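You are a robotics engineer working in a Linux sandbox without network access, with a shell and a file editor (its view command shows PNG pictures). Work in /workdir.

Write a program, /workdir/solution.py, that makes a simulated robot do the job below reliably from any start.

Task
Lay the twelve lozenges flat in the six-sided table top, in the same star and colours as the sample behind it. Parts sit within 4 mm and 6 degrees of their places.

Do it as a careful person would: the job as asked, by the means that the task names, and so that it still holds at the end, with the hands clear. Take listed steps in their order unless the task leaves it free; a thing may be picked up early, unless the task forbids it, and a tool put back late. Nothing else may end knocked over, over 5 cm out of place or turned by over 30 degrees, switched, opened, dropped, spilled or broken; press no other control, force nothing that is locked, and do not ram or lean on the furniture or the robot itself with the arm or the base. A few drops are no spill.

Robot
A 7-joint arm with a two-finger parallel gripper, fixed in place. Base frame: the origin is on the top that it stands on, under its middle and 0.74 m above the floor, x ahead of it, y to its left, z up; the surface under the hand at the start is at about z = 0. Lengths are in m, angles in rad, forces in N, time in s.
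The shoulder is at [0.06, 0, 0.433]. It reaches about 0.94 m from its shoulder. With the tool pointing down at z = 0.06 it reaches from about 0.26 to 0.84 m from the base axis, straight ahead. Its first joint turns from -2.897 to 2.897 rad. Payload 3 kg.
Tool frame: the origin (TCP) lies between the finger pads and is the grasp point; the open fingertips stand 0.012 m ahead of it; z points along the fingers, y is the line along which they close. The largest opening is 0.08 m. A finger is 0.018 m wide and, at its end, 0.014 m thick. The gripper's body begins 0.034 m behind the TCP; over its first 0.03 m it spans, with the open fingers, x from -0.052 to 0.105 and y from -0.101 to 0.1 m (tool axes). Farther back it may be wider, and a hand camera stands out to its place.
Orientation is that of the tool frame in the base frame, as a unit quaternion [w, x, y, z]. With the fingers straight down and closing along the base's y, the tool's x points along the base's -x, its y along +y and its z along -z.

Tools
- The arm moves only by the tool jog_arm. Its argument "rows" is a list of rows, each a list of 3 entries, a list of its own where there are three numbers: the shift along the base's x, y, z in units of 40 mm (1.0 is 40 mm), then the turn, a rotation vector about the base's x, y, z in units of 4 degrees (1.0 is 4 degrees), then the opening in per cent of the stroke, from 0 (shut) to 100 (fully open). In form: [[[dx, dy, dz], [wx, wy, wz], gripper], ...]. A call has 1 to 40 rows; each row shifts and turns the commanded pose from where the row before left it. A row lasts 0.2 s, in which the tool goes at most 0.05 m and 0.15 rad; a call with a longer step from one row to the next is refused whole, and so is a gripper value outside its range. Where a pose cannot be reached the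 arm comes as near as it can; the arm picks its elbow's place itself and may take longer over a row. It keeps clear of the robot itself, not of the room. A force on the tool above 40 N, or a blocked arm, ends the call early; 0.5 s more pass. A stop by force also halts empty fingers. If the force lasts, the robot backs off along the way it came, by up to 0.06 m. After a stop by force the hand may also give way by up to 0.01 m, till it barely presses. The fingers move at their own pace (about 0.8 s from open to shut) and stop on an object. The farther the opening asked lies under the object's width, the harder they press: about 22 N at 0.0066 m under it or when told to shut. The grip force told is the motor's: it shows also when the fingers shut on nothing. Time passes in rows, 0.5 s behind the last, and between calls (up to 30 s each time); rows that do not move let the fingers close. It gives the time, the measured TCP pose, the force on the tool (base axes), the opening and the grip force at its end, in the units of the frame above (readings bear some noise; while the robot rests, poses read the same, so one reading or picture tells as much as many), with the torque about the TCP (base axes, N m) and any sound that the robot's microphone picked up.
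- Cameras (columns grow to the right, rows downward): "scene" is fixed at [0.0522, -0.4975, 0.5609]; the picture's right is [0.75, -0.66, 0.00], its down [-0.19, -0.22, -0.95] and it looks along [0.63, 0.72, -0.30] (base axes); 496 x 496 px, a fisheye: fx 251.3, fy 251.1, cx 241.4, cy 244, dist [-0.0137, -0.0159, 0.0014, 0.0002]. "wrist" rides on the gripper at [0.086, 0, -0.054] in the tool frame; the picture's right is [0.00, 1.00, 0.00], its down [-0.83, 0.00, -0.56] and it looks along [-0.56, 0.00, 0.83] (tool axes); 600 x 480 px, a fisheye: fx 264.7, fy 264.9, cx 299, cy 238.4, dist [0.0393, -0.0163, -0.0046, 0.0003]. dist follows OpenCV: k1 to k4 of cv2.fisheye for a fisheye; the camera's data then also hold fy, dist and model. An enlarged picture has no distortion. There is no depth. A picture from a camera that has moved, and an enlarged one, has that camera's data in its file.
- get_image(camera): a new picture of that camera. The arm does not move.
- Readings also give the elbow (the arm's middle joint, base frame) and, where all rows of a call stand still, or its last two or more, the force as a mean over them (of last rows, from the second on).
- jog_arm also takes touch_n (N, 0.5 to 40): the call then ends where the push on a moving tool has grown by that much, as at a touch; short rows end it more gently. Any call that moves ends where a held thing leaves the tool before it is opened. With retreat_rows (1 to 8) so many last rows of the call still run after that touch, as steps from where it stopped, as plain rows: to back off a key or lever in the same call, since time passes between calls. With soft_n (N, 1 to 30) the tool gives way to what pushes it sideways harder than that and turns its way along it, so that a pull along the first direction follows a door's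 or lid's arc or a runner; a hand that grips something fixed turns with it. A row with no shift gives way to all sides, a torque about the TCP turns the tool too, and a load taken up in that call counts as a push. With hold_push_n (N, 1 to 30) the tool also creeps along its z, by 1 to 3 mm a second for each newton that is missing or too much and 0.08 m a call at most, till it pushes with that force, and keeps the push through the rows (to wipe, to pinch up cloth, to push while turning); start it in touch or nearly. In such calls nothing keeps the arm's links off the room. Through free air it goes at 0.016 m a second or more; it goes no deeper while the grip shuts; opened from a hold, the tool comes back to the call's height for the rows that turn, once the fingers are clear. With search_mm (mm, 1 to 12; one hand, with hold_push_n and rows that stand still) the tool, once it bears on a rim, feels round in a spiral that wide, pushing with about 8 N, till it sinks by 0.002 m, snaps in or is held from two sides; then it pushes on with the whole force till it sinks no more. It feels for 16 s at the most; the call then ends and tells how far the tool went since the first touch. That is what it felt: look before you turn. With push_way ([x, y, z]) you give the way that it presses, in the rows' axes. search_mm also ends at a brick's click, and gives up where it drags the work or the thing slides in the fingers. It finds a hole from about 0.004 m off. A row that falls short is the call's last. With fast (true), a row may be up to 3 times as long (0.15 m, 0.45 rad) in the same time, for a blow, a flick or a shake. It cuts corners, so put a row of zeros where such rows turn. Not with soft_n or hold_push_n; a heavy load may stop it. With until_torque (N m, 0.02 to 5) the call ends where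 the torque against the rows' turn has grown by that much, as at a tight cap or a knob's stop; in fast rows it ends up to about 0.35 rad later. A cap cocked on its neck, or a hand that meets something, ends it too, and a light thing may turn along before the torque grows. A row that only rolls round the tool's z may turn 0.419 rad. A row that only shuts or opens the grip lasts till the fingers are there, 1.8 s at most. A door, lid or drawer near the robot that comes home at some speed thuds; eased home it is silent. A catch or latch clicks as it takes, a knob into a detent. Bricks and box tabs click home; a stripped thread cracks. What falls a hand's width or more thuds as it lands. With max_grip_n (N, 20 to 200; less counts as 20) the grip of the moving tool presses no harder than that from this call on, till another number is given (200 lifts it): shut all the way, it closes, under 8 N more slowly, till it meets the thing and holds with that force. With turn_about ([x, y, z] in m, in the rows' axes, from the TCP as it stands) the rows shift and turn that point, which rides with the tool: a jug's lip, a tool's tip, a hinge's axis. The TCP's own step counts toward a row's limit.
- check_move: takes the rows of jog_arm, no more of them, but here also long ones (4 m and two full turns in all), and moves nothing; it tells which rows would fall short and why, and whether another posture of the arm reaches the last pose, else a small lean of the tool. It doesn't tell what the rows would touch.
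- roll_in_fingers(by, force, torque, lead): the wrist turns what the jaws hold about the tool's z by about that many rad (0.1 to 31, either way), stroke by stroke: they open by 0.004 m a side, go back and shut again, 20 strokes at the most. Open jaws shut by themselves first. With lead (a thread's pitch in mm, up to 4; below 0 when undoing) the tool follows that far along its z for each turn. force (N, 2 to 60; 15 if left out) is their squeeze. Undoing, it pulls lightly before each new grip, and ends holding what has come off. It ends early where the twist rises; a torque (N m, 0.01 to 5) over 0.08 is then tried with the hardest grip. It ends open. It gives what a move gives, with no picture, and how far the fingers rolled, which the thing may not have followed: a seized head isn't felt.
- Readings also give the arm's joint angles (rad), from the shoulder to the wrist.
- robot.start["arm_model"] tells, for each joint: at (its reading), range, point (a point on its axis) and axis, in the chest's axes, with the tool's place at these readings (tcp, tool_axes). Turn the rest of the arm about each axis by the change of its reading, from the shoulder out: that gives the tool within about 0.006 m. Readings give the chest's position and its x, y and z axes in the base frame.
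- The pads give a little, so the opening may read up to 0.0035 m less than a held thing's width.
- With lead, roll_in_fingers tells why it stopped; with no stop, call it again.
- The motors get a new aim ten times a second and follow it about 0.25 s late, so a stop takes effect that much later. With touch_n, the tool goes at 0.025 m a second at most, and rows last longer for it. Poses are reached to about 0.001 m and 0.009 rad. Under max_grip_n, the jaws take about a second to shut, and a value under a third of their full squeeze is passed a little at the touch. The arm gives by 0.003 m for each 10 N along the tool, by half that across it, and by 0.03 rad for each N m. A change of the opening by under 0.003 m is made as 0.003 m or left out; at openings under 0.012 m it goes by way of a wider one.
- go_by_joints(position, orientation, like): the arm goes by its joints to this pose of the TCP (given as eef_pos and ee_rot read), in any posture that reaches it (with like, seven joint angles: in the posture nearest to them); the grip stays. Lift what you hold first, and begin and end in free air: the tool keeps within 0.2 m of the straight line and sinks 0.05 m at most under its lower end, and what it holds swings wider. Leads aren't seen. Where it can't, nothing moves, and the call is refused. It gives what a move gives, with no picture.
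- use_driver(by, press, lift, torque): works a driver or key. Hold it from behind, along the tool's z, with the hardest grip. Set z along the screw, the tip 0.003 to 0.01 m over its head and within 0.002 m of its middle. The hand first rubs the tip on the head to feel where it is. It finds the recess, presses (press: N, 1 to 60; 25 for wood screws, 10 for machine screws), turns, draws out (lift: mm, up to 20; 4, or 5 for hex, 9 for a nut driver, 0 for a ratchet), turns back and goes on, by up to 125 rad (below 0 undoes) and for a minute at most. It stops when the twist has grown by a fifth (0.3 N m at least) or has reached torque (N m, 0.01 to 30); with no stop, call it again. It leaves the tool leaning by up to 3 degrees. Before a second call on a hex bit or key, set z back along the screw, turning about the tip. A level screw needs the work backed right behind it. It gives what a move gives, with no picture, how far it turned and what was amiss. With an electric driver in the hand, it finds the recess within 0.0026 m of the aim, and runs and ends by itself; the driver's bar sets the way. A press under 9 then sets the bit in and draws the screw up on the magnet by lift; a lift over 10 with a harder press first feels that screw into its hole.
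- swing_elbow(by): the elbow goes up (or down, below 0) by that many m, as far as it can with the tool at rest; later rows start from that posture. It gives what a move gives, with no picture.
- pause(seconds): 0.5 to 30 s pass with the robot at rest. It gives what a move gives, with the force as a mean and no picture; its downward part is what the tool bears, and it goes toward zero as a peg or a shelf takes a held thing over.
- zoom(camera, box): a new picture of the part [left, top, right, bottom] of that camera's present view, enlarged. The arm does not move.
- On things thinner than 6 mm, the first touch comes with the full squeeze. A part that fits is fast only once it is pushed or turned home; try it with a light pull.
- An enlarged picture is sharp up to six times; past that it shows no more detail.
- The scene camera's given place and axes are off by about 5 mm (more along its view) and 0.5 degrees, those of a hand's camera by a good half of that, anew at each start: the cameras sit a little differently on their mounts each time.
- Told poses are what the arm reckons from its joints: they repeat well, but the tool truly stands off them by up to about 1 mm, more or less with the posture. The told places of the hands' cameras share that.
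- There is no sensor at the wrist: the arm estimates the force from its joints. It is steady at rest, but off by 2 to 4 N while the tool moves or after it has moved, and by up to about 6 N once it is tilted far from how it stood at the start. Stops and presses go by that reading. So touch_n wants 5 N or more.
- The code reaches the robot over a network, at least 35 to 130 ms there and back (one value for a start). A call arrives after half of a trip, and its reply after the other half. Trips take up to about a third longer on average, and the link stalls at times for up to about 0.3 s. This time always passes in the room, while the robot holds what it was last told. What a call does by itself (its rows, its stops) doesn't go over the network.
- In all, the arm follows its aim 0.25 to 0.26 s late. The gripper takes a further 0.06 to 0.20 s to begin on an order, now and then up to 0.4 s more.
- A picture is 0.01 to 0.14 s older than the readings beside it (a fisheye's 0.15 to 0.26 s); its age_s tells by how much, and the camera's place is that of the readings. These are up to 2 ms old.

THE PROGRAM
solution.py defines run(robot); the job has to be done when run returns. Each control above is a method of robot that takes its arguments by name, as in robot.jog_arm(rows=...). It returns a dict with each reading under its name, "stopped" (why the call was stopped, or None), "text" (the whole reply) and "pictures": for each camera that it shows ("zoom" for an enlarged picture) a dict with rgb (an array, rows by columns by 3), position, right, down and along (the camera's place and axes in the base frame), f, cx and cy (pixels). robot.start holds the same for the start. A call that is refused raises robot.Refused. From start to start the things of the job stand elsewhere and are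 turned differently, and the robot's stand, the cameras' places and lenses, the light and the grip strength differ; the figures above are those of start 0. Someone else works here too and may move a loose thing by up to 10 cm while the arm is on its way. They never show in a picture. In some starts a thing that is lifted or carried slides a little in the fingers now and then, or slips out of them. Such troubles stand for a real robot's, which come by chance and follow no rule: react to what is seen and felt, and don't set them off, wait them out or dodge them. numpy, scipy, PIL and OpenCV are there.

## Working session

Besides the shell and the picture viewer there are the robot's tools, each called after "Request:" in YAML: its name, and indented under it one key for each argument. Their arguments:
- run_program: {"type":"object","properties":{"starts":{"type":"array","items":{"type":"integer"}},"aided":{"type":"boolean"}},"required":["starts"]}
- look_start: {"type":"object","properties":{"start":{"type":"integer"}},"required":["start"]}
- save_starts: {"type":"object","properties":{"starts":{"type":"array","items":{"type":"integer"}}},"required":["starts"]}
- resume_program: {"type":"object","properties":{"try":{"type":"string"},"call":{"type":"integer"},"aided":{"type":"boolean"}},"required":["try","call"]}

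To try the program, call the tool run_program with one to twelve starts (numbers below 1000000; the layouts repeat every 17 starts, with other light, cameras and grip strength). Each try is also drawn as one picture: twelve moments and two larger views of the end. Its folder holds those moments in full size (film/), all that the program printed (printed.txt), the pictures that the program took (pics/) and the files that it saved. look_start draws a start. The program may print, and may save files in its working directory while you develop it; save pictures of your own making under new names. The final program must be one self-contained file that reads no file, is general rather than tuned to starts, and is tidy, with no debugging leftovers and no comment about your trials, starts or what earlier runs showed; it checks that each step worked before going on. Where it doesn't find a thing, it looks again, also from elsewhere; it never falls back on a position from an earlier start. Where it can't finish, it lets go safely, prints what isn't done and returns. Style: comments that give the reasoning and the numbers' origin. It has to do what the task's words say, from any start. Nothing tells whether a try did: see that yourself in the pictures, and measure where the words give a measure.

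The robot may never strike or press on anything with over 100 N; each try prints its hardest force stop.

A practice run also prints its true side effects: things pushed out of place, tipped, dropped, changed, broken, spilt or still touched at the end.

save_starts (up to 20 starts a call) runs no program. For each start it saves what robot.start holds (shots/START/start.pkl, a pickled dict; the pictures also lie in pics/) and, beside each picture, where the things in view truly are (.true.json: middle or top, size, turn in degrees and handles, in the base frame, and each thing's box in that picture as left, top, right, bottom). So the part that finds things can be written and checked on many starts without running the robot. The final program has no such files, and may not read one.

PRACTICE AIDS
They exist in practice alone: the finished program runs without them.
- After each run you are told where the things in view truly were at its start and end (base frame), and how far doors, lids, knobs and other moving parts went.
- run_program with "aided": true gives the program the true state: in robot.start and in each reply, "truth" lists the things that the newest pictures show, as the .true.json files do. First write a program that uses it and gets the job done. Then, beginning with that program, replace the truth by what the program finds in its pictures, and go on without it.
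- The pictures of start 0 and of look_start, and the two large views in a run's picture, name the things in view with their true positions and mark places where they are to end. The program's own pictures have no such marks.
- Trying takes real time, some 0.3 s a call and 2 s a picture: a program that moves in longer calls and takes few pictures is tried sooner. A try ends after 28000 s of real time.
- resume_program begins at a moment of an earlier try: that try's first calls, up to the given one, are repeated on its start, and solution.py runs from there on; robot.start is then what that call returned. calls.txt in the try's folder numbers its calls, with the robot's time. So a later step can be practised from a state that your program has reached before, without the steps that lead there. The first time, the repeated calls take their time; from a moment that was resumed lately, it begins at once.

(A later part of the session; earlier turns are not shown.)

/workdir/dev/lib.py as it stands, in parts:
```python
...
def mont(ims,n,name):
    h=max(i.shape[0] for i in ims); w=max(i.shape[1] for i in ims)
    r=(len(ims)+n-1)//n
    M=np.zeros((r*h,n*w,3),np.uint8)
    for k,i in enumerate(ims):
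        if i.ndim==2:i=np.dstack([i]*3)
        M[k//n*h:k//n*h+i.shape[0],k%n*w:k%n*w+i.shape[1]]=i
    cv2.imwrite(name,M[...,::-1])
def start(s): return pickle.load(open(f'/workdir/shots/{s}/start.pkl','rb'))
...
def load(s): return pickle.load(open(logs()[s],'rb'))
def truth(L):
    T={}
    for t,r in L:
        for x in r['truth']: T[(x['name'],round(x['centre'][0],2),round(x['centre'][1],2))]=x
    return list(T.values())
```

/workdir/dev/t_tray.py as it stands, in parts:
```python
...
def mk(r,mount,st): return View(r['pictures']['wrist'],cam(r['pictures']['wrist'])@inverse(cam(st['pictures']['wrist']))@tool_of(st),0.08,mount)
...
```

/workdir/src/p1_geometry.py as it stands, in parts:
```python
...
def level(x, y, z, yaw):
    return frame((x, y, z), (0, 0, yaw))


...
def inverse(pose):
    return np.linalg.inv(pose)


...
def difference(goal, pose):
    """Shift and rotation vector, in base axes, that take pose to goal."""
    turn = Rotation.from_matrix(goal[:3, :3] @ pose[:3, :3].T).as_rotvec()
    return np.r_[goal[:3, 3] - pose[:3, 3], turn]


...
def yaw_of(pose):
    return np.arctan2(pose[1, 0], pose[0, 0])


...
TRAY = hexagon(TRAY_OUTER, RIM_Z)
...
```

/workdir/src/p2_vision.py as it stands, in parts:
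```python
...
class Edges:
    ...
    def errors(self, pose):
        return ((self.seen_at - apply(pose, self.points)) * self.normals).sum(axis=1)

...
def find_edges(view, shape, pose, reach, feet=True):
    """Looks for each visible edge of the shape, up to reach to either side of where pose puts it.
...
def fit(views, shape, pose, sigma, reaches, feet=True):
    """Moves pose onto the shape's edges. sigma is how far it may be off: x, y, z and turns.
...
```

```bash
cd /workdir/dev; cat > t22.py <<'E'
from t_tray import *
cal=pickle.load(open('cal.pkl','rb'))
for s in (22,9):
  L=load(s);tray,mount=cal[s];V=[mk(r,mount,L[0][1]) for t,r in L[1:]]
  tray=level(*tray[:3,3],yaw_of(tray))
  mount[:]=np.eye(4)
  for v in V[2:4]+V[6:]:
    T,sup=fit([v],TRAY,tray,[.02,.02,.02,.1,.1,.1],[.012,.008,.004,.002,.002,.002])
    e=find_edges(v,TRAY,T,0.002)
    # camera pose implied by the picture, against the told one
    C=tray@inverse(T)@v.told
    print(np.round(difference(inverse(v.told)@C,np.eye(4))*1000,1),np.round(sup,2),'%.2f'%(1000*np.median(abs(e.errors(T)))))
  print()
E
python3 t22.py 2>&1
```

```text
[-2.9  4.1  2.8 11.  17.3 -5.2] [1. 1.] 0.10
[-1.6  2.3  3.9  9.3 15.9 -5.3] [1. 1.] 0.07
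[-1.6  2.4  4.  10.2 14.2 -6.6] [0.   0.83] 0.07
[-1.6  1.   3.6  8.6  7.5 -8.1] [1. 1.] 0.06
[ -1.8   1.9   4.6  10.   11.3 -11.3] [0.   0.83] 0.08
[-3.5  1.7  5.   8.7 14.4 -8.2] [0.   0.83] 0.06
[-2.6  1.2  3.8  7.1 15.7 -7.2] [1. 1.] 0.05
[-1.5  0.4  4.3 -0.7 18.8 -4.8] [1. 1.] 0.05

[-1.2  3.8 -0.8  8.3  3.   9.2] [1. 1.] 0.11
[-0.7  1.1 -1.8  2.9  1.6  8. ] [1. 1.] 0.08
[-0.1  2.3 -2.1  6.7  2.1  6.2] [1. 1.] 0.08
[-0.1  2.1 -2.1  4.9 -0.2  7.9] [1. 1.] 0.06
[-0.3  2.6 -1.9  7.2  0.9  3.6] [0.   0.83] 0.08
[-0.2  1.9 -1.6  3.5  1.9  3.8] [0.   0.83] 0.04
[ 0.1  1.8 -1.8  5.1  0.8  3.3] [1. 1.] 0.04
[-0.1  2.  -2.   3.5  2.1  5. ] [1. 1.] 0.06
```

```bash
cd /workdir && ls -la . src dev runs | head -100 && cat src/p1_geometry.py
```

```text
.:
total 36
drwxr-xr-x  8 agent agent 4096 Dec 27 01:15 .
drwxr-xr-x 22 root  root  4096 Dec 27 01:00 ..
drwxr-xr-x  2 agent agent 4096 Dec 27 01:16 dev
drwxr-xr-x  2 agent agent 4096 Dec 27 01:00 pics
drwxr-xr-x 22 agent agent 4096 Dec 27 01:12 runs
drwxr-xr-x 19 agent agent 4096 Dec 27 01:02 shots
-rw-r--r--  1 agent agent 2390 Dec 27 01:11 solution.py
drwxr-xr-x  2 agent agent 4096 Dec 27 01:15 src
drwxr-xr-x  3 agent agent 4096 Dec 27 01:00 start0

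dev:
total 40
drwxr-xr-x 2 agent agent 4096 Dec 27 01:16 .
drwxr-xr-x 8 agent agent 4096 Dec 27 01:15 ..
-rw-r--r-- 1 agent agent 1990 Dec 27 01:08 base.py
-rw-r--r-- 1 agent agent 5630 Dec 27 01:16 cal.pkl
-rw-r--r-- 1 agent agent 3092 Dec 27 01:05 cal0.py
-rw-r--r-- 1 agent agent 2271 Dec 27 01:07 kin.py
-rw-r--r-- 1 agent agent 1963 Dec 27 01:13 lib.py
-rw-r--r-- 1 agent agent  577 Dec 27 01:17 t22.py
-rw-r--r-- 1 agent agent 1795 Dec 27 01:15 t_tray.py

runs:
total 88
drwxr-xr-x 22 agent agent 4096 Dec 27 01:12 .
drwxr-xr-x  8 agent agent 4096 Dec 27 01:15 ..
drwxr-xr-x  3 agent agent 4096 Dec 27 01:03 002_start2
drwxr-xr-x  4 agent agent 4096 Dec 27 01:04 003_start2
drwxr-xr-x  4 agent agent 4096 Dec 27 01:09 004_start7
drwxr-xr-x  4 agent agent 4096 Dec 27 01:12 005_start10
drwxr-xr-x  4 agent agent 4096 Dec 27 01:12 005_start11
drwxr-xr-x  4 agent agent 4096 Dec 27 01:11 005_start17
drwxr-xr-x  4 agent agent 4096 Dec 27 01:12 005_start18
drwxr-xr-x  4 agent agent 4096 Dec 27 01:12 005_start19
drwxr-xr-x  4 agent agent 4096 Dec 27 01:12 005_start20
drwxr-xr-x  4 agent agent 4096 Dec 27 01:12 005_start21
drwxr-xr-x  4 agent agent 4096 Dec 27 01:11 005_start22
drwxr-xr-x  4 agent agent 4096 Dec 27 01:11 005_start23
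drwxr-xr-x  4 agent agent 4096 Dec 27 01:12 005_start7
drwxr-xr-x  4 agent agent 4096 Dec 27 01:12 005_start8
drwxr-xr-x  4 agent agent 4096 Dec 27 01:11 005_start9
drwxr-xr-x  4 agent agent 4096 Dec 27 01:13 006_start12
drwxr-xr-x  4 agent agent 4096 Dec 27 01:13 006_start13
drwxr-xr-x  4 agent agent 4096 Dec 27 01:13 006_start14
drwxr-xr-x  4 agent agent 4096 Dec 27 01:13 006_start15
drwxr-xr-x  4 agent agent 4096 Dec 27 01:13 006_start16

src:
total 32
drwxr-xr-x 2 agent agent  4096 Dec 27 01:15 .
drwxr-xr-x 8 agent agent  4096 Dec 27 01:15 ..
-rw-r--r-- 1 agent agent  4373 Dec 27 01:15 p1_geometry.py
-rw-r--r-- 1 agent agent 13135 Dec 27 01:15 p2_vision.py
import itertools
from dataclasses import dataclass

import cv2
import numpy as np
from scipy.ndimage import gaussian_filter1d, maximum_filter
from scipy.spatial.transform import Rotation

# ---------------------------------------------------------------- sizes (m, rad)

# A lozenge is a prism on a 60 degree rhombus. Its frame lies in the middle of its top face,
# with x along the long diagonal.
SIDE, THICK = 0.061, 0.017
FLATS = SIDE * np.sin(np.pi / 3)        # between two parallel sides; also half the long diagonal

# The table top is a hexagonal tray. Its frame lies in its middle at the height of the rim,
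# with x toward the side that faces the sample. Widths are from the middle to a side.
TRAY_OUTER, TRAY_INNER = 0.1385, 0.1085
RIM_Z, FLOOR_Z = 0.020, 0.008
LAID_Z = FLOOR_Z + THICK                # top face of a lozenge that lies in the tray

# The robot: where its first joint's axis stands, and the tool's axes when it points down.
AXIS = np.array([0.06, 0.0])
DOWN = np.diag([-1.0, 1.0, -1.0])
TIP = 0.012                             # fingertips ahead of the grasp point
STROKE = 0.08


# ---------------------------------------------------------------- geometry

def frame(position=(0, 0, 0), turn=(0, 0, 0)):
    """A 4 x 4 pose from a position and a rotation vector."""
    pose = np.eye(4)
    pose[:3, :3] = Rotation.from_rotvec(turn).as_matrix()
    pose[:3, 3] = position
    return pose


def level(x, y, z, yaw):
    return frame((x, y, z), (0, 0, yaw))


def apply(pose, points):
    return np.asarray(points) @ pose[:3, :3].T + pose[:3, 3]


def inverse(pose):
    return np.linalg.inv(pose)


def shifted(pose, shift):
    moved = pose.copy()
    moved[:3, 3] += shift
    return moved


def difference(goal, pose):
    """Shift and rotation vector, in base axes, that take pose to goal."""
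    turn = Rotation.from_matrix(goal[:3, :3] @ pose[:3, :3].T).as_rotvec()
    return np.r_[goal[:3, 3] - pose[:3, 3], turn]


def advanced(pose, step):
    """The pose after a step of the kind that difference() gives."""
    moved = shifted(pose, step[:3])
    moved[:3, :3] = Rotation.from_rotvec(step[3:]).as_matrix() @ pose[:3, :3]
    return moved


def yaw_of(pose):
    return np.arctan2(pose[1, 0], pose[0, 0])


def tilt_of(pose):
    return np.arccos(min(1.0, abs(pose[2, 2])))


def heading(angle):
    return np.array([np.cos(angle), np.sin(angle), 0.0])


def apart(a, b):
    """Distance between two poses, seen from above."""
    return np.linalg.norm(a[:2, 3] - b[:2, 3])


class Prism:
    """A convex prism that hangs from its top face, which lies at z = 0 of its frame."""

    def __init__(self, corners, height):
        self.height = height
        self.starts = np.array([(x, y, 0.0) for x, y, *_ in corners])
        self.ends = np.roll(self.starts, -1, axis=0)
        outward = np.cross(self.ends - self.starts, (0, 0, 1))
        self.normals = outward / np.linalg.norm(outward, axis=1, keepdims=True)
        self.offsets = (self.normals * self.starts).sum(axis=1)

    def outside(self, points):
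        """How far points lie outside the outline, seen along the prism's z."""
        return (points @ self.normals.T - self.offsets).max(axis=-1)

    def clearance(self, points):
        """A lower bound of the points' distance from the solid; below 0 inside it."""
        z = points[..., 2]
        return np.maximum(self.outside(points), np.maximum(z, -self.height - z))


def hexagon(to_side, height):
    return Prism([heading(np.pi / 6 + k * np.pi / 3) * to_side / np.cos(np.pi / 6)
                  for k in range(6)], height)


LOZENGE = Prism([(FLATS, 0), (0, SIDE / 2), (-FLATS, 0), (0, -SIDE / 2)], THICK)
TRAY = hexagon(TRAY_OUTER, RIM_Z)
RECESS = hexagon(TRAY_INNER, RIM_Z - FLOOR_Z)

# Points spread over the inner 60 % of a lozenge's top face, to read its colour.
FACE = np.array([(FLATS * (u + v) / 2, SIDE * (u - v) / 4, 0.0)
                 for u in np.linspace(-0.6, 0.6, 5) for v in np.linspace(-0.6, 0.6, 5)])


def pattern(corner_radius, star_radius):
    """The twelve cells in a hexagon's frame: six across its corners, then the star's six points."""
    corners = [level(*heading(a) * corner_radius, a + np.pi / 2)
               for a in np.radians(np.arange(30, 360, 60))]
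    star = [level(*heading(a) * star_radius, a) for a in np.radians(np.arange(0, 360, 60))]
    return corners + star
```

```bash
cd /workdir && cat src/p2_vision.py && cat dev/t_tray.py && cat dev/lib.py && cat dev/kin.py && cat solution.py
```

```text
# ---------------------------------------------------------------- pictures

# Colours are taken as (lightness, red - green, green - blue) of the square roots of the pixel
# values: on that scale a wood keeps nearly the same two chroma values in light and in shade.
# Lightness counts less, since shadows change it too.
COLOUR_AXES = np.array([[0, 0.4, 0], [1, -1, 0], [0, 1, -1]], np.float32)


class View:
    """One picture of the hand camera, with the pixels that show the hand itself blanked out."""

    def __init__(self, picture, tool, opening, mount):
        self.lens = picture
        self.mount = mount                  # shared correction of the camera's told pose
        axes = np.stack([picture["right"], picture["down"], picture["along"]], axis=1)
        self.told = frame(picture["position"], Rotation.from_matrix(axes).as_rotvec())
        self.tool = tool
        self.image = cv2.GaussianBlur(np.sqrt(picture["rgb"].astype(np.float32)), (0, 0), 0.6)
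        self.image = self.image @ COLOUR_AXES.T
        self.image[self._hidden(opening)] = np.nan

    @property
    def pose(self):
        return self.told @ self.mount

    def _hidden(self, opening):
        height, width = self.image.shape[:2]
        # Outside the lens's circle the picture is black all over.
        dark = (cv2.blur(self.lens["rgb"].max(axis=2), (3, 3)) < 14).astype(np.uint8)
        rows, columns = np.indices((height, width))
        dark[np.hypot(columns - self.lens["cx"], rows - self.lens["cy"]) < 0.45 * width] = 0
        mask = cv2.dilate(dark, np.ones((9, 9), np.uint8))
        # The gripper's body fills the picture below its front edge, 0.034 m behind the TCP.
        edge = [(0.034, y, -0.034) for y in np.linspace(-0.13, 0.13, 27)]
        outline = self.pixels(apply(self.tool, edge))
        outline = np.vstack([outline, [(width, height), (0, height)]])
        cv2.fillPoly(mask, [outline.round().astype(np.int32)], 1)
        for side in (-1, 1):
            finger = [(x, side * (opening / 2 + y), z) for x in (-0.012, 0.012) for y, z in
                      ((-0.001, 0.014), (0.018, 0.014), (-0.001, -0.012), (0.038, -0.03),
                       (0.008, -0.04), (0.038, -0.04))]
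            hull = cv2.convexHull(self.pixels(apply(self.tool, finger)).round().astype(np.int32))
            cv2.fillConvexPoly(mask, hull, 1)
        return mask > 0

    def pixels(self, points):
        """Projection by OpenCV's fisheye model."""
        x, y, z = np.moveaxis(apply(inverse(self.pose), points), -1, 0)
        off_axis = np.hypot(x, y) + 1e-12
        angle = np.minimum(np.arctan2(off_axis, z), 1.5)
        scale = angle * np.polyval([*self.lens["dist"][::-1], 1], angle ** 2) / off_axis
        return np.stack([self.lens["cx"] + self.lens["f"] * scale * x,
                         self.lens["cy"] + self.lens["fy"] * scale * y], axis=-1)

    def colours(self, points):
        """The colour at each point in space; NaN where the picture does not show it."""
        where = self.pixels(points).astype(np.float32)
        grid = where.reshape(-1, where.shape[-2], 2)
        read = cv2.remap(self.image, grid, None, cv2.INTER_LINEAR, borderValue=(np.nan,) * 3)
        return read.reshape(*where.shape[:-1], 3)

    def pixel_size(self, point):
        return np.linalg.norm(point - self.pose[:3, 3]) / self.lens["f"]


def outline_candidates(views, shape, middle, reach, step, count):
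    """Level poses, at the height of middle and within reach of it, where shape's outline shows.

    Each view is redrawn as seen from above. Edges at that height coincide in all views and
    edges at other heights do not, so the mean edge strength picks out the right ones.
    """
    ticks = np.arange(-reach, reach + step / 2, step)
    plane = np.stack([*np.meshgrid(ticks, ticks), np.zeros((len(ticks),) * 2)], axis=-1) + middle
    half = 0.4 * np.linalg.norm(shape.ends[0] - shape.starts[0]) / step
    u, v = np.meshgrid(*[np.arange(-int(half) - 2, int(half) + 3)] * 2)
    directions = np.radians(np.arange(0, 180, 5))
    strength = np.zeros((len(directions), len(ticks), len(ticks)), np.float32)
    weight = np.zeros_like(strength)
    for view in views:
        flat = cv2.GaussianBlur(view.colours(plane), (5, 5), 1.0)
        slopes = [cv2.Sobel(flat, cv2.CV_32F, *order) / 2 for order in ((1, 0), (0, 1))]
        seen = np.isfinite(slopes[0] + slopes[1]).all(axis=2)
        slopes = [np.where(seen[..., None], slope, 0) for slope in slopes]
        sharpness = np.linalg.norm(plane - view.pose[:3, 3], axis=2) ** -3.0 * seen
        for k, a in enumerate(directions):
            cos, sin = float(np.cos(a)), float(np.sin(a))
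            line = np.clip(1 - abs(u * cos + v * sin), 0, 1) * (abs(v * cos - u * sin) <= half)
            across = cv2.filter2D(slopes[0] * cos + slopes[1] * sin, -1, line / line.sum())
            strength[k] += sharpness * np.tanh(np.linalg.norm(across, axis=2) / 1.5)
            weight[k] += sharpness
    strength /= weight + 1e-6
    # The outline repeats after half a turn (lozenge) or a sixth of one (hexagon).
    yaws = directions if len(shape.starts) == 4 else directions[:12]
    score = np.zeros((len(yaws), len(ticks), len(ticks)), np.float32)
    for k, yaw in enumerate(yaws):
        turn = level(0, 0, 0, yaw)
        for centre, normal in zip(apply(turn, (shape.starts + shape.ends) / 2),
                                  apply(turn, shape.normals)):
            index = round(np.degrees(np.arctan2(normal[1], normal[0])) / 5) % len(directions)
            move = np.float32([[1, 0, -centre[0] / step], [0, 1, -centre[1] / step]])
            score[k] += cv2.warpAffine(strength[index], move, score.shape[1:]) / len(shape.starts)
    peaks = (score == maximum_filter(score, (7, 9, 9), mode="wrap")) & (score > 0.3)
    found = sorted(np.argwhere(peaks), key=lambda peak: -score[tuple(peak)])
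    return [level(*plane[row, column], yaws[k]) for k, row, column in found[:count]]


# ---------------------------------------------------------------- fitting shapes to edges

@dataclass
class Edges:
    """Short stretches of a shape's edges and where one view shows them; a row per stretch."""
    points: np.ndarray          # on the shape, in its frame
    normals: np.ndarray         # square to the edge and to the line of sight, in base axes
    seen_at: np.ndarray         # in the base frame
    sigma: np.ndarray           # how well that place is known
    contrast: np.ndarray
    side: np.ndarray
    outline: np.ndarray         # true on the silhouette, false on a crease inside it

    def errors(self, pose):
        return ((self.seen_at - apply(pose, self.points)) * self.normals).sum(axis=1)

    def weights(self, pose, spread):
        """Inverse variances, cut down for faint edges and for those far from the fit."""
        scale = np.hypot(self.sigma, spread)
        return (np.clip(self.contrast / 0.6 - 0.3, 0, 1) / self.sigma ** 2
                / (1 + (self.errors(pose) / (2 * scale)) ** 2) ** 2)

    def slopes(self, pose, about):
        """How the errors fall as the shape is shifted, and turned about a point."""
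        arms = apply(pose, self.points) - about
        return np.hstack([self.normals, np.cross(arms, self.normals)])


def find_edges(view, shape, pose, reach, feet=True):
    """Looks for each visible edge of the shape, up to reach to either side of where pose puts it.

    Of a side that faces the camera both the foot and the upper crease show. Without feet, only
    the top face's edges are used: for a lozenge whose sides are hidden by its neighbours.
    """
    eye = view.pose[:3, 3]
    facing = shape.normals @ apply(inverse(pose), eye) - shape.offsets
    lines = []
    for k, (a, b) in enumerate(zip(shape.starts, shape.ends)):
        drop = np.array([0, 0, -shape.height])
        distance = np.linalg.norm(apply(pose, (a + b) / 2) - eye)
        wall = shape.height * facing[k] / distance          # how wide the side looks
        if wall <= 0 or not feet:
            lines.append((a, b, k, True, reach))
        else:
            lines.append((a + drop, b + drop, k, True, reach))
            if wall > max(1.5 * reach, 5 * distance / view.lens["f"]):
                lines.append((a, b, k, False, reach))
    found = []
    for a, b, k, outline, reach in lines:
        stretches = round(np.linalg.norm(b - a) / 0.012)
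        along = np.linspace(0.07, 0.93, 5 * stretches).reshape(stretches, 5, 1)
        local = a + along * (b - a)
        points = apply(pose, local)
        normals = np.cross(pose[:3, :3] @ (b - a), eye - points[0, 0])
        normals /= np.linalg.norm(normals)
        pixel = view.pixel_size(points.mean(axis=(0, 1)))
        span = max(reach, 2.5 * pixel)
        step = max(pixel / 3, span / 24)
        blur = max(0.6 * pixel, span / 8) / step
        offsets = step * np.arange(-int(span / step + 2 * blur), int(span / step + 2 * blur) + 1)
        profile = view.colours(points[:, :, None] + offsets[:, None] * normals).mean(axis=1)
        # Scaled so that a sharp step reads about as its height.
        slope = gaussian_filter1d(profile, blur, axis=1, order=1, mode="nearest")
        slope = np.linalg.norm(slope, axis=2) * 2.5 * np.hypot(blur, pixel / step)
        for row, point in zip(slope, local.mean(axis=1)):
            if not np.isfinite(row).all():
                continue
            crest = (row[1:-1] >= row[:-2]) & (row[1:-1] > row[2:])
            merit = crest * row[1:-1] * np.exp(-(offsets[1:-1] / span) ** 2)
            i = np.argmax(merit) + 1
            bend = min(row[i - 1] - 2 * row[i] + row[i + 1], -1e-6)
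            offset = offsets[i] - step * np.clip((row[i + 1] - row[i - 1]) / (2 * bend), -1, 1)
            sigma = np.hypot(0.4 * pixel, 0.00015) * (1 if outline else 2)
            found.append((point, normals, apply(pose, point) + offset * normals, sigma,
                          row[i] * crest[i - 1], k, outline))
    return Edges(*map(np.array, zip(*found))) if found else None


def fit(views, shape, pose, sigma, reaches, feet=True):
    """Moves pose onto the shape's edges. sigma is how far it may be off: x, y, z and turns.

    Gives the new pose and its support: the share of the outline that was found there, for the
    worst side and on the whole.
    """
    start, prior = pose, np.diag(np.asarray(sigma, float) ** -2)
    seen = []
    for reach in reaches:
        seen = [edges for view in views if (edges := find_edges(view, shape, pose, reach, feet))]
        for spread in (reach, reach / 2, reach / 4, reach / 8):
            matrix, pull = prior.copy(), prior @ difference(start, pose)
            for edges in seen:
                slopes, weights = edges.slopes(pose, pose[:3, 3]), edges.weights(pose, spread)
                matrix += slopes.T @ (slopes * weights[:, None])
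                pull += slopes.T @ (weights * edges.errors(pose))
            pose = advanced(pose, np.linalg.solve(matrix, pull))
    hits, total = np.zeros((2, len(shape.starts)))
    for edges in seen:
        near = abs(edges.errors(pose)) < 0.0008 + 2 * edges.sigma
        np.add.at(hits, edges.side, (near & (edges.contrast > 0.45)) * edges.outline / edges.sigma)
        np.add.at(total, edges.side, edges.outline / edges.sigma)
    shares = hits / np.maximum(total, 1e-9)
    return pose, (shares.min(), shares.mean())


def calibrate(views, tray, mount):
    """Fits the tray's pose and, in place, the camera mount's error to the tray's outer edge.

    Views with the hand turned different ways tell the two apart. Gives the tray's pose and the
    median distance of the edges from the fit.
    """
    # The mount is good to about 3 mm and 0.3 degrees; the tray lies level on the bench.
    prior = np.diag(np.array([0.004] * 3 + [0.01] * 3 + [0.1, 0.1, 0.001, 1e-3, 1e-3, 1]) ** -2)
    for reach in (0.012, 0.007, 0.004, 0.002, 0.0015):
        seen = [(view, edges) for view in views if (edges := find_edges(view, TRAY, tray, reach))]
        change, errors = np.zeros(12), []
        on_bench = level(*tray[:2, 3], RIM_Z, yaw_of(tray))
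        rest = np.r_[difference(np.eye(4), mount), difference(on_bench, tray)]
        rows, weights = [], []
        for view, edges in seen:
            top = edges.outline & (edges.points[:, 2] == 0)
            by_camera = -edges.slopes(tray, view.pose[:3, 3]) @ np.kron(np.eye(2), view.told[:3, :3])
            rows.append(np.hstack([by_camera, edges.slopes(tray, tray[:3, 3])])[top])
            errors.append(edges.errors(tray)[top])
            weights.append(edges.weights(tray, 1.0)[top])
        rows, errors, weights = np.vstack(rows), np.concatenate(errors), np.concatenate(weights)
        for spread in reach / 2 ** np.arange(5):
            robust = weights / (1 + (errors - rows @ change) ** 2 / (spread ** 2 + 0.0006 ** 2)) ** 2
            change = np.linalg.solve(prior + rows.T @ (rows * robust[:, None]),
                                     prior @ rest + rows.T @ (robust * errors))
        mount[:] = advanced(mount, change[:6])
        tray = advanced(tray, change[6:])
    return tray, np.median(abs(errors - rows @ change))

import sys,time
from lib import *
exec(open('../src/p1_geometry.py').read()+open('../src/p2_vision.py').read())
def tool_of(r):
    q=r['ee_rot'];return frame(r['eef_pos'],Rotation.from_quat([*q[1:],q[0]]).as_rotvec())
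def cam(p): return frame(p['position'],Rotation.from_matrix(np.stack([p['right'],p['down'],p['along']],1)).as_rotvec())
def mk(r,mount,st): return View(r['pictures']['wrist'],cam(r['pictures']['wrist'])@inverse(cam(st['pictures']['wrist']))@tool_of(st),0.08,mount)
if __name__=='__main__':
  out={};ims=[]
  for s in logs():
    L=load(s);mount=np.eye(4);V=[mk(r,mount,L[0][1]) for t,r in L[1:]]
    t0=time.time();st=L[0][1];p=st['pictures']['wrist'];h=inverse(tool_of(st))@cam(p);print('     ',np.round(h[:3,3]*1000,1),np.round(h[:3,2],3),p['f'],p['cx'],p['cy'],L[1][1]['pictures']['wrist']['f'])
    C=outline_candidates(V[:6],TRAY,np.array([0.3,0,RIM_Z]),0.75,0.005,4)
    F=[fit(V[:6],TRAY,c,[.02,.02,.002,.005,.005,.1],[0.012,0.006]) for c in C]
    T=[t for t in truth(L) if t['name']=='table top'][0]
    tray=max(F,key=lambda f:f[1][1])[0]
    tray,res=calibrate(V,tray,mount)
    print(s,[np.round(f[1][1],2).item() for f in F],np.round((tray[:3,3]-[*T['centre'][:2],0.02])*1000,1),np.round((np.degrees(yaw_of(tray))-T['yaw']+60)%60-30,2),'tilt %.2f'%np.degrees(tilt_of(tray)),'res %.2f'%(res*1000),np.round(difference(mount,np.eye(4))*1000,1),'%.1fs'%(time.time()-t0),
      ' per view',np.round([np.linalg.norm(difference(fit([v],TRAY,tray,[.002,.002,.001,1e-4,1e-4,.003],[.002,.002])[0],tray)[:2])*1000 for v in V[6:]],1))
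    out[s]=(tray,mount)
    im=L[8][1]['pictures']['wrist']['rgb'].copy();im[np.isnan(V[7].image[...,0])]//=2;im[np.isnan(V[7].image[...,0]),2]+=100;ims.append(im[::2,::2])
  pickle.dump(out,open('cal.pkl','wb'));mont(ims,6,'/tmp/v/a.png')
import numpy as np, cv2, pickle, json
def project(p,P):
    P=np.asarray(P,float)-p['position']
    x=P@p['right'];y=P@p['down'];z=P@p['along']
    fy=p.get('fy',p['f'])
    if p.get('model')=='fisheye':
        r=np.hypot(x,y)+1e-12;t=np.arctan2(r,z);k=p['dist'];t2=t*t
        s=t*(1+t2*(k[0]+t2*(k[1]+t2*(k[2]+t2*k[3]))))/r
        s=np.where(t>1.5,1e3,s)
        return np.stack([p['cx']+p['f']*x*s,p['cy']+fy*y*s],-1)
    return np.stack([p['cx']+p['f']*x/z,p['cy']+fy*y/z],-1)
def top(p,z,x0,x1,y0,y1,res):
    # picture: up = +x, left = +y
    xs=np.arange(x1,x0,-res);ys=np.arange(y1,y0,-res)
    X,Y=np.meshgrid(xs,ys,indexing='ij')
    uv=project(p,np.stack([X,Y,np.full_like(X,z)],-1)).astype(np.float32)
    return cv2.remap(p['rgb'],uv[...,0],uv[...,1],cv2.INTER_CUBIC)
def grid(im,x1,y1,res,step=0.05):
    im=im.copy()
    for x in np.arange(-1,1,step):
        r=int(round((x1-x)/res))
        if 0<=r<im.shape[0]:
            im[r,::3]=(0,255,255);cv2.putText(im,'%.2f'%x,(0,r),0,.35,(255,255,0))
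    for y in np.arange(-1,1,step):
        c=int(round((y1-y)/res))
        if 0<=c<im.shape[1]:
            im[::3,c]=(0,255,255);cv2.putText(im,'%.2f'%y,(c,10),0,.35,(255,255,0))
    return im
def mont(ims,n,name):
    h=max(i.shape[0] for i in ims); w=max(i.shape[1] for i in ims)
    r=(len(ims)+n-1)//n
    M=np.zeros((r*h,n*w,3),np.uint8)
    for k,i in enumerate(ims):
        if i.ndim==2:i=np.dstack([i]*3)
        M[k//n*h:k//n*h+i.shape[0],k%n*w:k%n*w+i.shape[1]]=i
    cv2.imwrite(name,M[...,::-1])
def start(s): return pickle.load(open(f'/workdir/shots/{s}/start.pkl','rb'))
import glob
def logs():
    return {int(f.split('start')[1].split('/')[0]):f for f in sorted(glob.glob('/workdir/runs/00[56]_start*/log.pkl'))}
def load(s): return pickle.load(open(logs()[s],'rb'))
def truth(L):
    T={}
    for t,r in L:
        for x in r['truth']: T[(x['name'],round(x['centre'][0],2),round(x['centre'][1],2))]=x
    return list(T.values())
from lib import *
from scipy.spatial.transform import Rotation as Rot
from scipy.optimize import least_squares
st=start(0);M=st['arm_model']
at=np.array(M['at']);rg=np.array(M['range']);pt=np.array(M['point'])+[0,0,0.433];ax=np.array(M['axis']);ax/=np.linalg.norm(ax,axis=1)[:,None]
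def fk(q):
    R=np.eye(3);t=np.zeros(3);P=[];A=[]
    for i in range(7):
        P.append(R@pt[i]+t);A.append(R@ax[i])
        Ri=Rot.from_rotvec(ax[i]*(q[i]-at[i])).as_matrix()
        t=t+R@(pt[i]-Ri@pt[i]);R=R@Ri
    return R@(np.array(M['tcp'])+[0,0,0.433])+t,R@np.array(M['tool_axes']).T,np.array(P),np.array(A)
def down(yaw): return Rot.from_euler('z',yaw).as_matrix()@np.diag([-1.,1,-1])
def ik(p,R,q0):
    def f(q):
        a,b,_,_=fk(q);return np.r_[(a-p)*10,Rot.from_matrix(b@R.T).as_rotvec()*2,0.003*q[2]]
    r=least_squares(f,np.clip(q0,rg[:,0]+.03,rg[:,1]-.03),bounds=(rg[:,0]+.02,rg[:,1]-.02),max_nfev=40)
    return r.x,np.linalg.norm(r.fun[:6])
if __name__=='__main__':
    print(np.round(fk(np.zeros(7))[2],4),fk(np.zeros(7))[:2])
    for z in (0.022,0.04,0.07,0.1,0.13,0.16,0.2,0.25,0.3):
        ok=[r for r in np.arange(0.14,0.36,0.01) if ik(np.array([0.06+r,0,z]),down(0),[0,.7,0,2.8,0,-.3,0])[1]<2e-3]
        ok2=[r for r in np.arange(0.7,0.84,0.01) if ik(np.array([0.06+r,0,z]),down(0),[0,1,0,.8,0,1.3,0])[1]<2e-3]
        print(z,round(min(ok),2),round(max(ok2),2))
    for t in (10,20,30,40):
      for z in (0.025,0.06,0.1):
        R=Rot.from_euler('y',t,degrees=True).as_matrix()@down(0)
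        ok=[r for r in np.arange(0.04,0.3,0.01) if ik(np.array([0.06+r,0,z]),R,[0,.7,0,2.8,0,-.3,0])[1]<2e-3]
        R=Rot.from_euler('y',-t,degrees=True).as_matrix()@down(0)
        ok2=[r for r in np.arange(0.76,0.96,0.01) if ik(np.array([0.06+r,0,z]),R,[0,1,0,.8,0,1.3,0])[1]<2e-3]
        print(t,z,round(min(ok),2),round(max(ok2),2))
    for s in range(17):
        T={(t['name'],*t['centre']):t for t in json.load(open(f'../shots/{s}/pics/000_scene.true.json'))['things']}
        for t in T.values():
            x,y,_=t['centre'];r=np.hypot(x-.06,y);az=np.degrees(np.arctan2(y,x-.06))
            if 'loz' in t['name'] and (r<0.27 or r>0.72): print(s,t['name'],x,y,'r %.3f az %d'%(r,az),'tool x off radial',[int((t['yaw']+d-az+90)%180-90) for d in (30,-30)])
import numpy as np, pickle, time
from scipy.spatial.transform import Rotation as Rot
AXIS=np.array([0.06,0.0]);FLIP=np.diag([-1.,1,-1])
def rz(a): return Rot.from_rotvec([0,0,a]).as_matrix()
def frame(R,p):
    T=np.eye(4);T[:3,:3]=R;T[:3,3]=p;return T
def from_polar(c):
    r,az,z,psi,tx,ty=c
    return frame(rz(az+psi)@Rot.from_rotvec([tx,ty,0]).as_matrix()@FLIP,[AXIS[0]+r*np.cos(az),r*np.sin(az),z])
def to_polar(T):
    d=T[:2,3]-AXIS;az=np.arctan2(d[1],d[0]);q=Rot.from_matrix(T[:3,:3]@FLIP).as_quat()
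    yaw=2*np.arctan2(q[2],q[3]);t=Rot.from_matrix(rz(-yaw)@T[:3,:3]@FLIP).as_rotvec()
    return np.array([np.hypot(*d),az,T[2,3],(yaw-az+2.356)%(2*np.pi)-2.356,t[0],t[1]])
def pose(r):
    q=r['ee_rot'];return frame(Rot.from_quat([q[1],q[2],q[3],q[0]]).as_matrix(),r['eef_pos'])
def run(robot):
    aim=[pose(robot.start)];log=[('start',robot.start)]
    def go(T):
        a,b=to_polar(aim[0]),to_polar(T);d=b-a
        n=int(np.ceil(max(np.linalg.norm([d[0],d[1]*max(a[0],b[0]),d[2]])/0.045,(abs(d[1]+d[3])+np.hypot(d[4],d[5]))/0.14,1)))
        rows=[];A=aim[0]
        for i in range(1,n+1):
            B=from_polar(a+d*i/n)
            rows.append([((B[:3,3]-A[:3,3])/0.04).tolist(),(np.degrees(Rot.from_matrix(B[:3,:3]@A[:3,:3].T).as_rotvec())/4).tolist(),100]);A=B
        rows.append([[0,0,0],[0,0,0],100])
        r=robot.jog_arm(rows=rows);P=pose(r);aim[0]=T
        e=np.linalg.norm(P[:3,3]-T[:3,3])
        if e>0.004 or r['stopped']: aim[0]=P;print('short',e,r['stopped'],r['joint angles'])
    def pic(tag):
        r=robot.get_image(camera='wrist');log.append((tag,r));return r
    c=to_polar(aim[0]);c[2]=max(c[2],0.31);go(from_polar(c))
    tray=None
    for az in (80,48,16,-16,-48,-80):
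        go(from_polar([0.30,np.radians(az),0.31,0,0,0]));r=pic('survey')
        for t in r['truth']:
            if t['name']=='table top':tray=t
    c=np.array(tray['centre'][:2]);d=c-AXIS;az=np.arctan2(d[1],d[0])
    go(from_polar([0.32,az,0.31,0,0,0]))
    for psi,z,f,l in ((0,0.19,0.03,0),(-70,0.14,0.02,0),(0,0.10,0.02,0.07),(0,0.10,0.02,-0.07),(90,0.14,0.02,0),(170,0.14,0.0,0)):
        y=az+np.radians(psi)
        p=c+f*np.array([np.cos(az),np.sin(az)])+l*np.array([-np.sin(az),np.cos(az)])
        go(frame(rz(y)@FLIP,[*p,z]));pic('tray')
    pickle.dump([(t,dict(r,pictures={k:dict(v) for k,v in r['pictures'].items()})) for t,r in log],open('log.pkl','wb'))
```

View /workdir/start0/pics/000_scene.png

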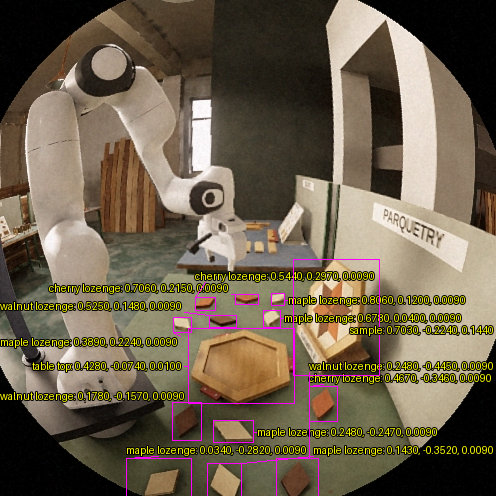

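View /workdir/start0/pics/000_wrist.png

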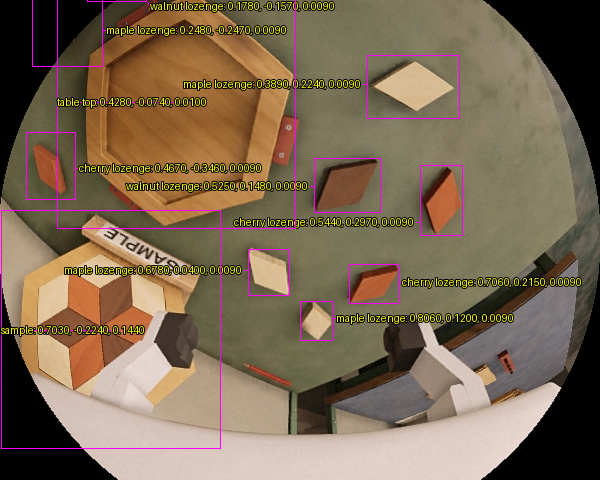

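```bash
cd /workdir/dev && mkdir -p /tmp/v && python -c "
from lib import *
L=load(14)
mont([r['pictures']['wrist']['rgb'] for t,r in L[1:7]],3,'/tmp/v/a.png')
L=pickle.load(open('../runs/003_start2/log.pkl','rb'))
print([(t,list(r.get('pictures',{}))) for t,r in L])
ims=[r['pictures']['wrist']['rgb'] for t,r in L if 'wrist' in r.get('pictures',{})]
mont(ims[:6],3,'/tmp/v/b.png')
print(start(0)['arm_model']); print(start(0).keys())
print(truth(load(14))[:20])
"
```

```text
[('tray0', ['wrist']), ('tray1', ['wrist']), ('z_all', ['zoom']), ('z_corner', ['zoom']), ('z_corner', ['zoom']), ('z_corner', ['zoom']), ('tray60', ['wrist']), ('tray120', ['wrist']), ('tray180', ['wrist']), ('loz', ['wrist']), ('loz1', ['wrist']), ('loz2', ['wrist']), ('loz3', ['wrist']), ('loz4', ['wrist']), ('held', ['zoom']), ('held2', ['zoom']), ('held3', ['zoom']), ('held3', ['zoom'])]
{'at': [0.15045, -0.09547, 0.04939, 2.633, 0.00873, 0.60406, 0.19443], 'range': [[-2.86234, 2.86234], [-1.72788, 1.72788], [-2.86234, 2.86234], [0.10472, 3.03687], [-2.86234, 2.86234], [-0.57596, 3.12414], [-3.64774, 2.07694]], 'point': [[0.06, 0.0, 0.0], [0.06, 0.0, 0.0], [0.0302, -0.0045, 0.3146], [0.1107, 0.0118, 0.3224], [0.3913, 0.0673, 0.0532], [0.3913, 0.0673, 0.0532], [0.4776, 0.0842, -0.0538]], 'axis': [[0.0, 0.0, 1.0], [-0.1499, 0.9887, 0.0], [-0.0942, -0.0143, 0.9955], [-0.1984, 0.9801, -0.0047], [0.5574, 0.1089, -0.8231], [-0.1914, 0.9815, 0.0002], [-0.0002, 0.0002, -1.0]], 'slides': [False, False, False, False, False, False, False], 'tcp': [0.4776, 0.0842, -0.1538], 'tool_axes': [[-1.0, 0.0018, 0.0002], [0.0018, 1.0, 0.0002], [-0.0002, 0.0002, -1.0]]}
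dict_keys(['stopped', 'text', 'clock', 'eef_pos', 'ee_rot', 'contact_force', 'torque', 'width', 'finger_force', 'joint angles', 'elbow', 'chest position', 'chest axes', 'pictures', 'arm_model'])
[{'name': 'maple lozenge', 'centre': [0.038, 0.306, 0.009], 'size': [0.106, 0.061, 0.017], 'yaw': -23.0, 'tilt': 0, 'foot_top_z': [0.0, 0.017]}, {'name': 'maple lozenge', 'centre': [0.46, 0.036, 0.009], 'size': [0.106, 0.061, 0.017], 'yaw': 21.0, 'tilt': 0, 'foot_top_z': [0.0, 0.017]}, {'name': 'maple lozenge', 'centre': [0.083, 0.578, 0.009], 'size': [0.106, 0.061, 0.017], 'yaw': -53.0, 'tilt': 0, 'foot_top_z': [0.0, 0.017]}, {'name': 'maple lozenge', 'centre': [0.436, -0.188, 0.009], 'size': [0.106, 0.061, 0.017], 'yaw': -74.0, 'tilt': 0, 'foot_top_z': [0.0, 0.017]}, {'name': 'maple lozenge', 'centre': [0.188, 0.469, 0.009], 'size': [0.106, 0.061, 0.017], 'yaw': -49.0, 'tilt': 0, 'foot_top_z': [0.0, 0.017]}, {'name': 'maple lozenge', 'centre': [0.58, -0.09, 0.009], 'size': [0.106, 0.061, 0.017], 'yaw': 37.0, 'tilt': 0, 'foot_top_z': [0.0, 0.017]}, {'name': 'walnut lozenge', 'centre': [0.106, 0.389, 0.009], 'size': [0.106, 0.061, 0.017], 'yaw': 20.0, 'tilt': 0, 'foot_top_z': [0.0, 0.017]}, {'name': 'cherry lozenge', 'centre': [0.58, 0.199, 0.009], 'size': [0.106, 0.061, 0.017], 'yaw': -59.0, 'tilt': 0, 'foot_top_z': [0.0, 0.017]}, {'name': 'walnut lozenge', 'centre': [0.365, -0.069, 0.009], 'size': [0.106, 0.061, 0.017], 'yaw': -40.0, 'tilt': 0, 'foot_top_z': [0.0, 0.017]}, {'name': 'cherry lozenge', 'centre': [0.01, 0.484, 0.009], 'size': [0.106, 0.061, 0.017], 'yaw': 30.0, 'tilt': 0, 'foot_top_z': [0.0, 0.017]}, {'name': 'walnut lozenge', 'centre': [0.677, 0.023, 0.009], 'size': [0.106, 0.061, 0.017], 'yaw': -36.0, 'tilt': 0, 'foot_top_z': [0.0, 0.017]}, {'name': 'sample', 'centre':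 [0.446, 0.45, 0.144], 'size': [0.32, 0.185, 0.288], 'yaw': -51.0, 'tilt': 0, 'foot_top_z': [0.0, 0.288]}, {'name': 'table top', 'centre': [0.286, 0.216, 0.01], 'size': [0.32, 0.277, 0.02], 'yaw': -45.0, 'tilt': 0, 'foot_top_z': [0.0, 0.02]}, {'name': 'cherry lozenge', 'centre': [-0.104, 0.361, 0.009], 'size': [0.106, 0.061, 0.017], 'yaw': -65.0, 'tilt': 0, 'foot_top_z': [0.0, 0.017]}]
```

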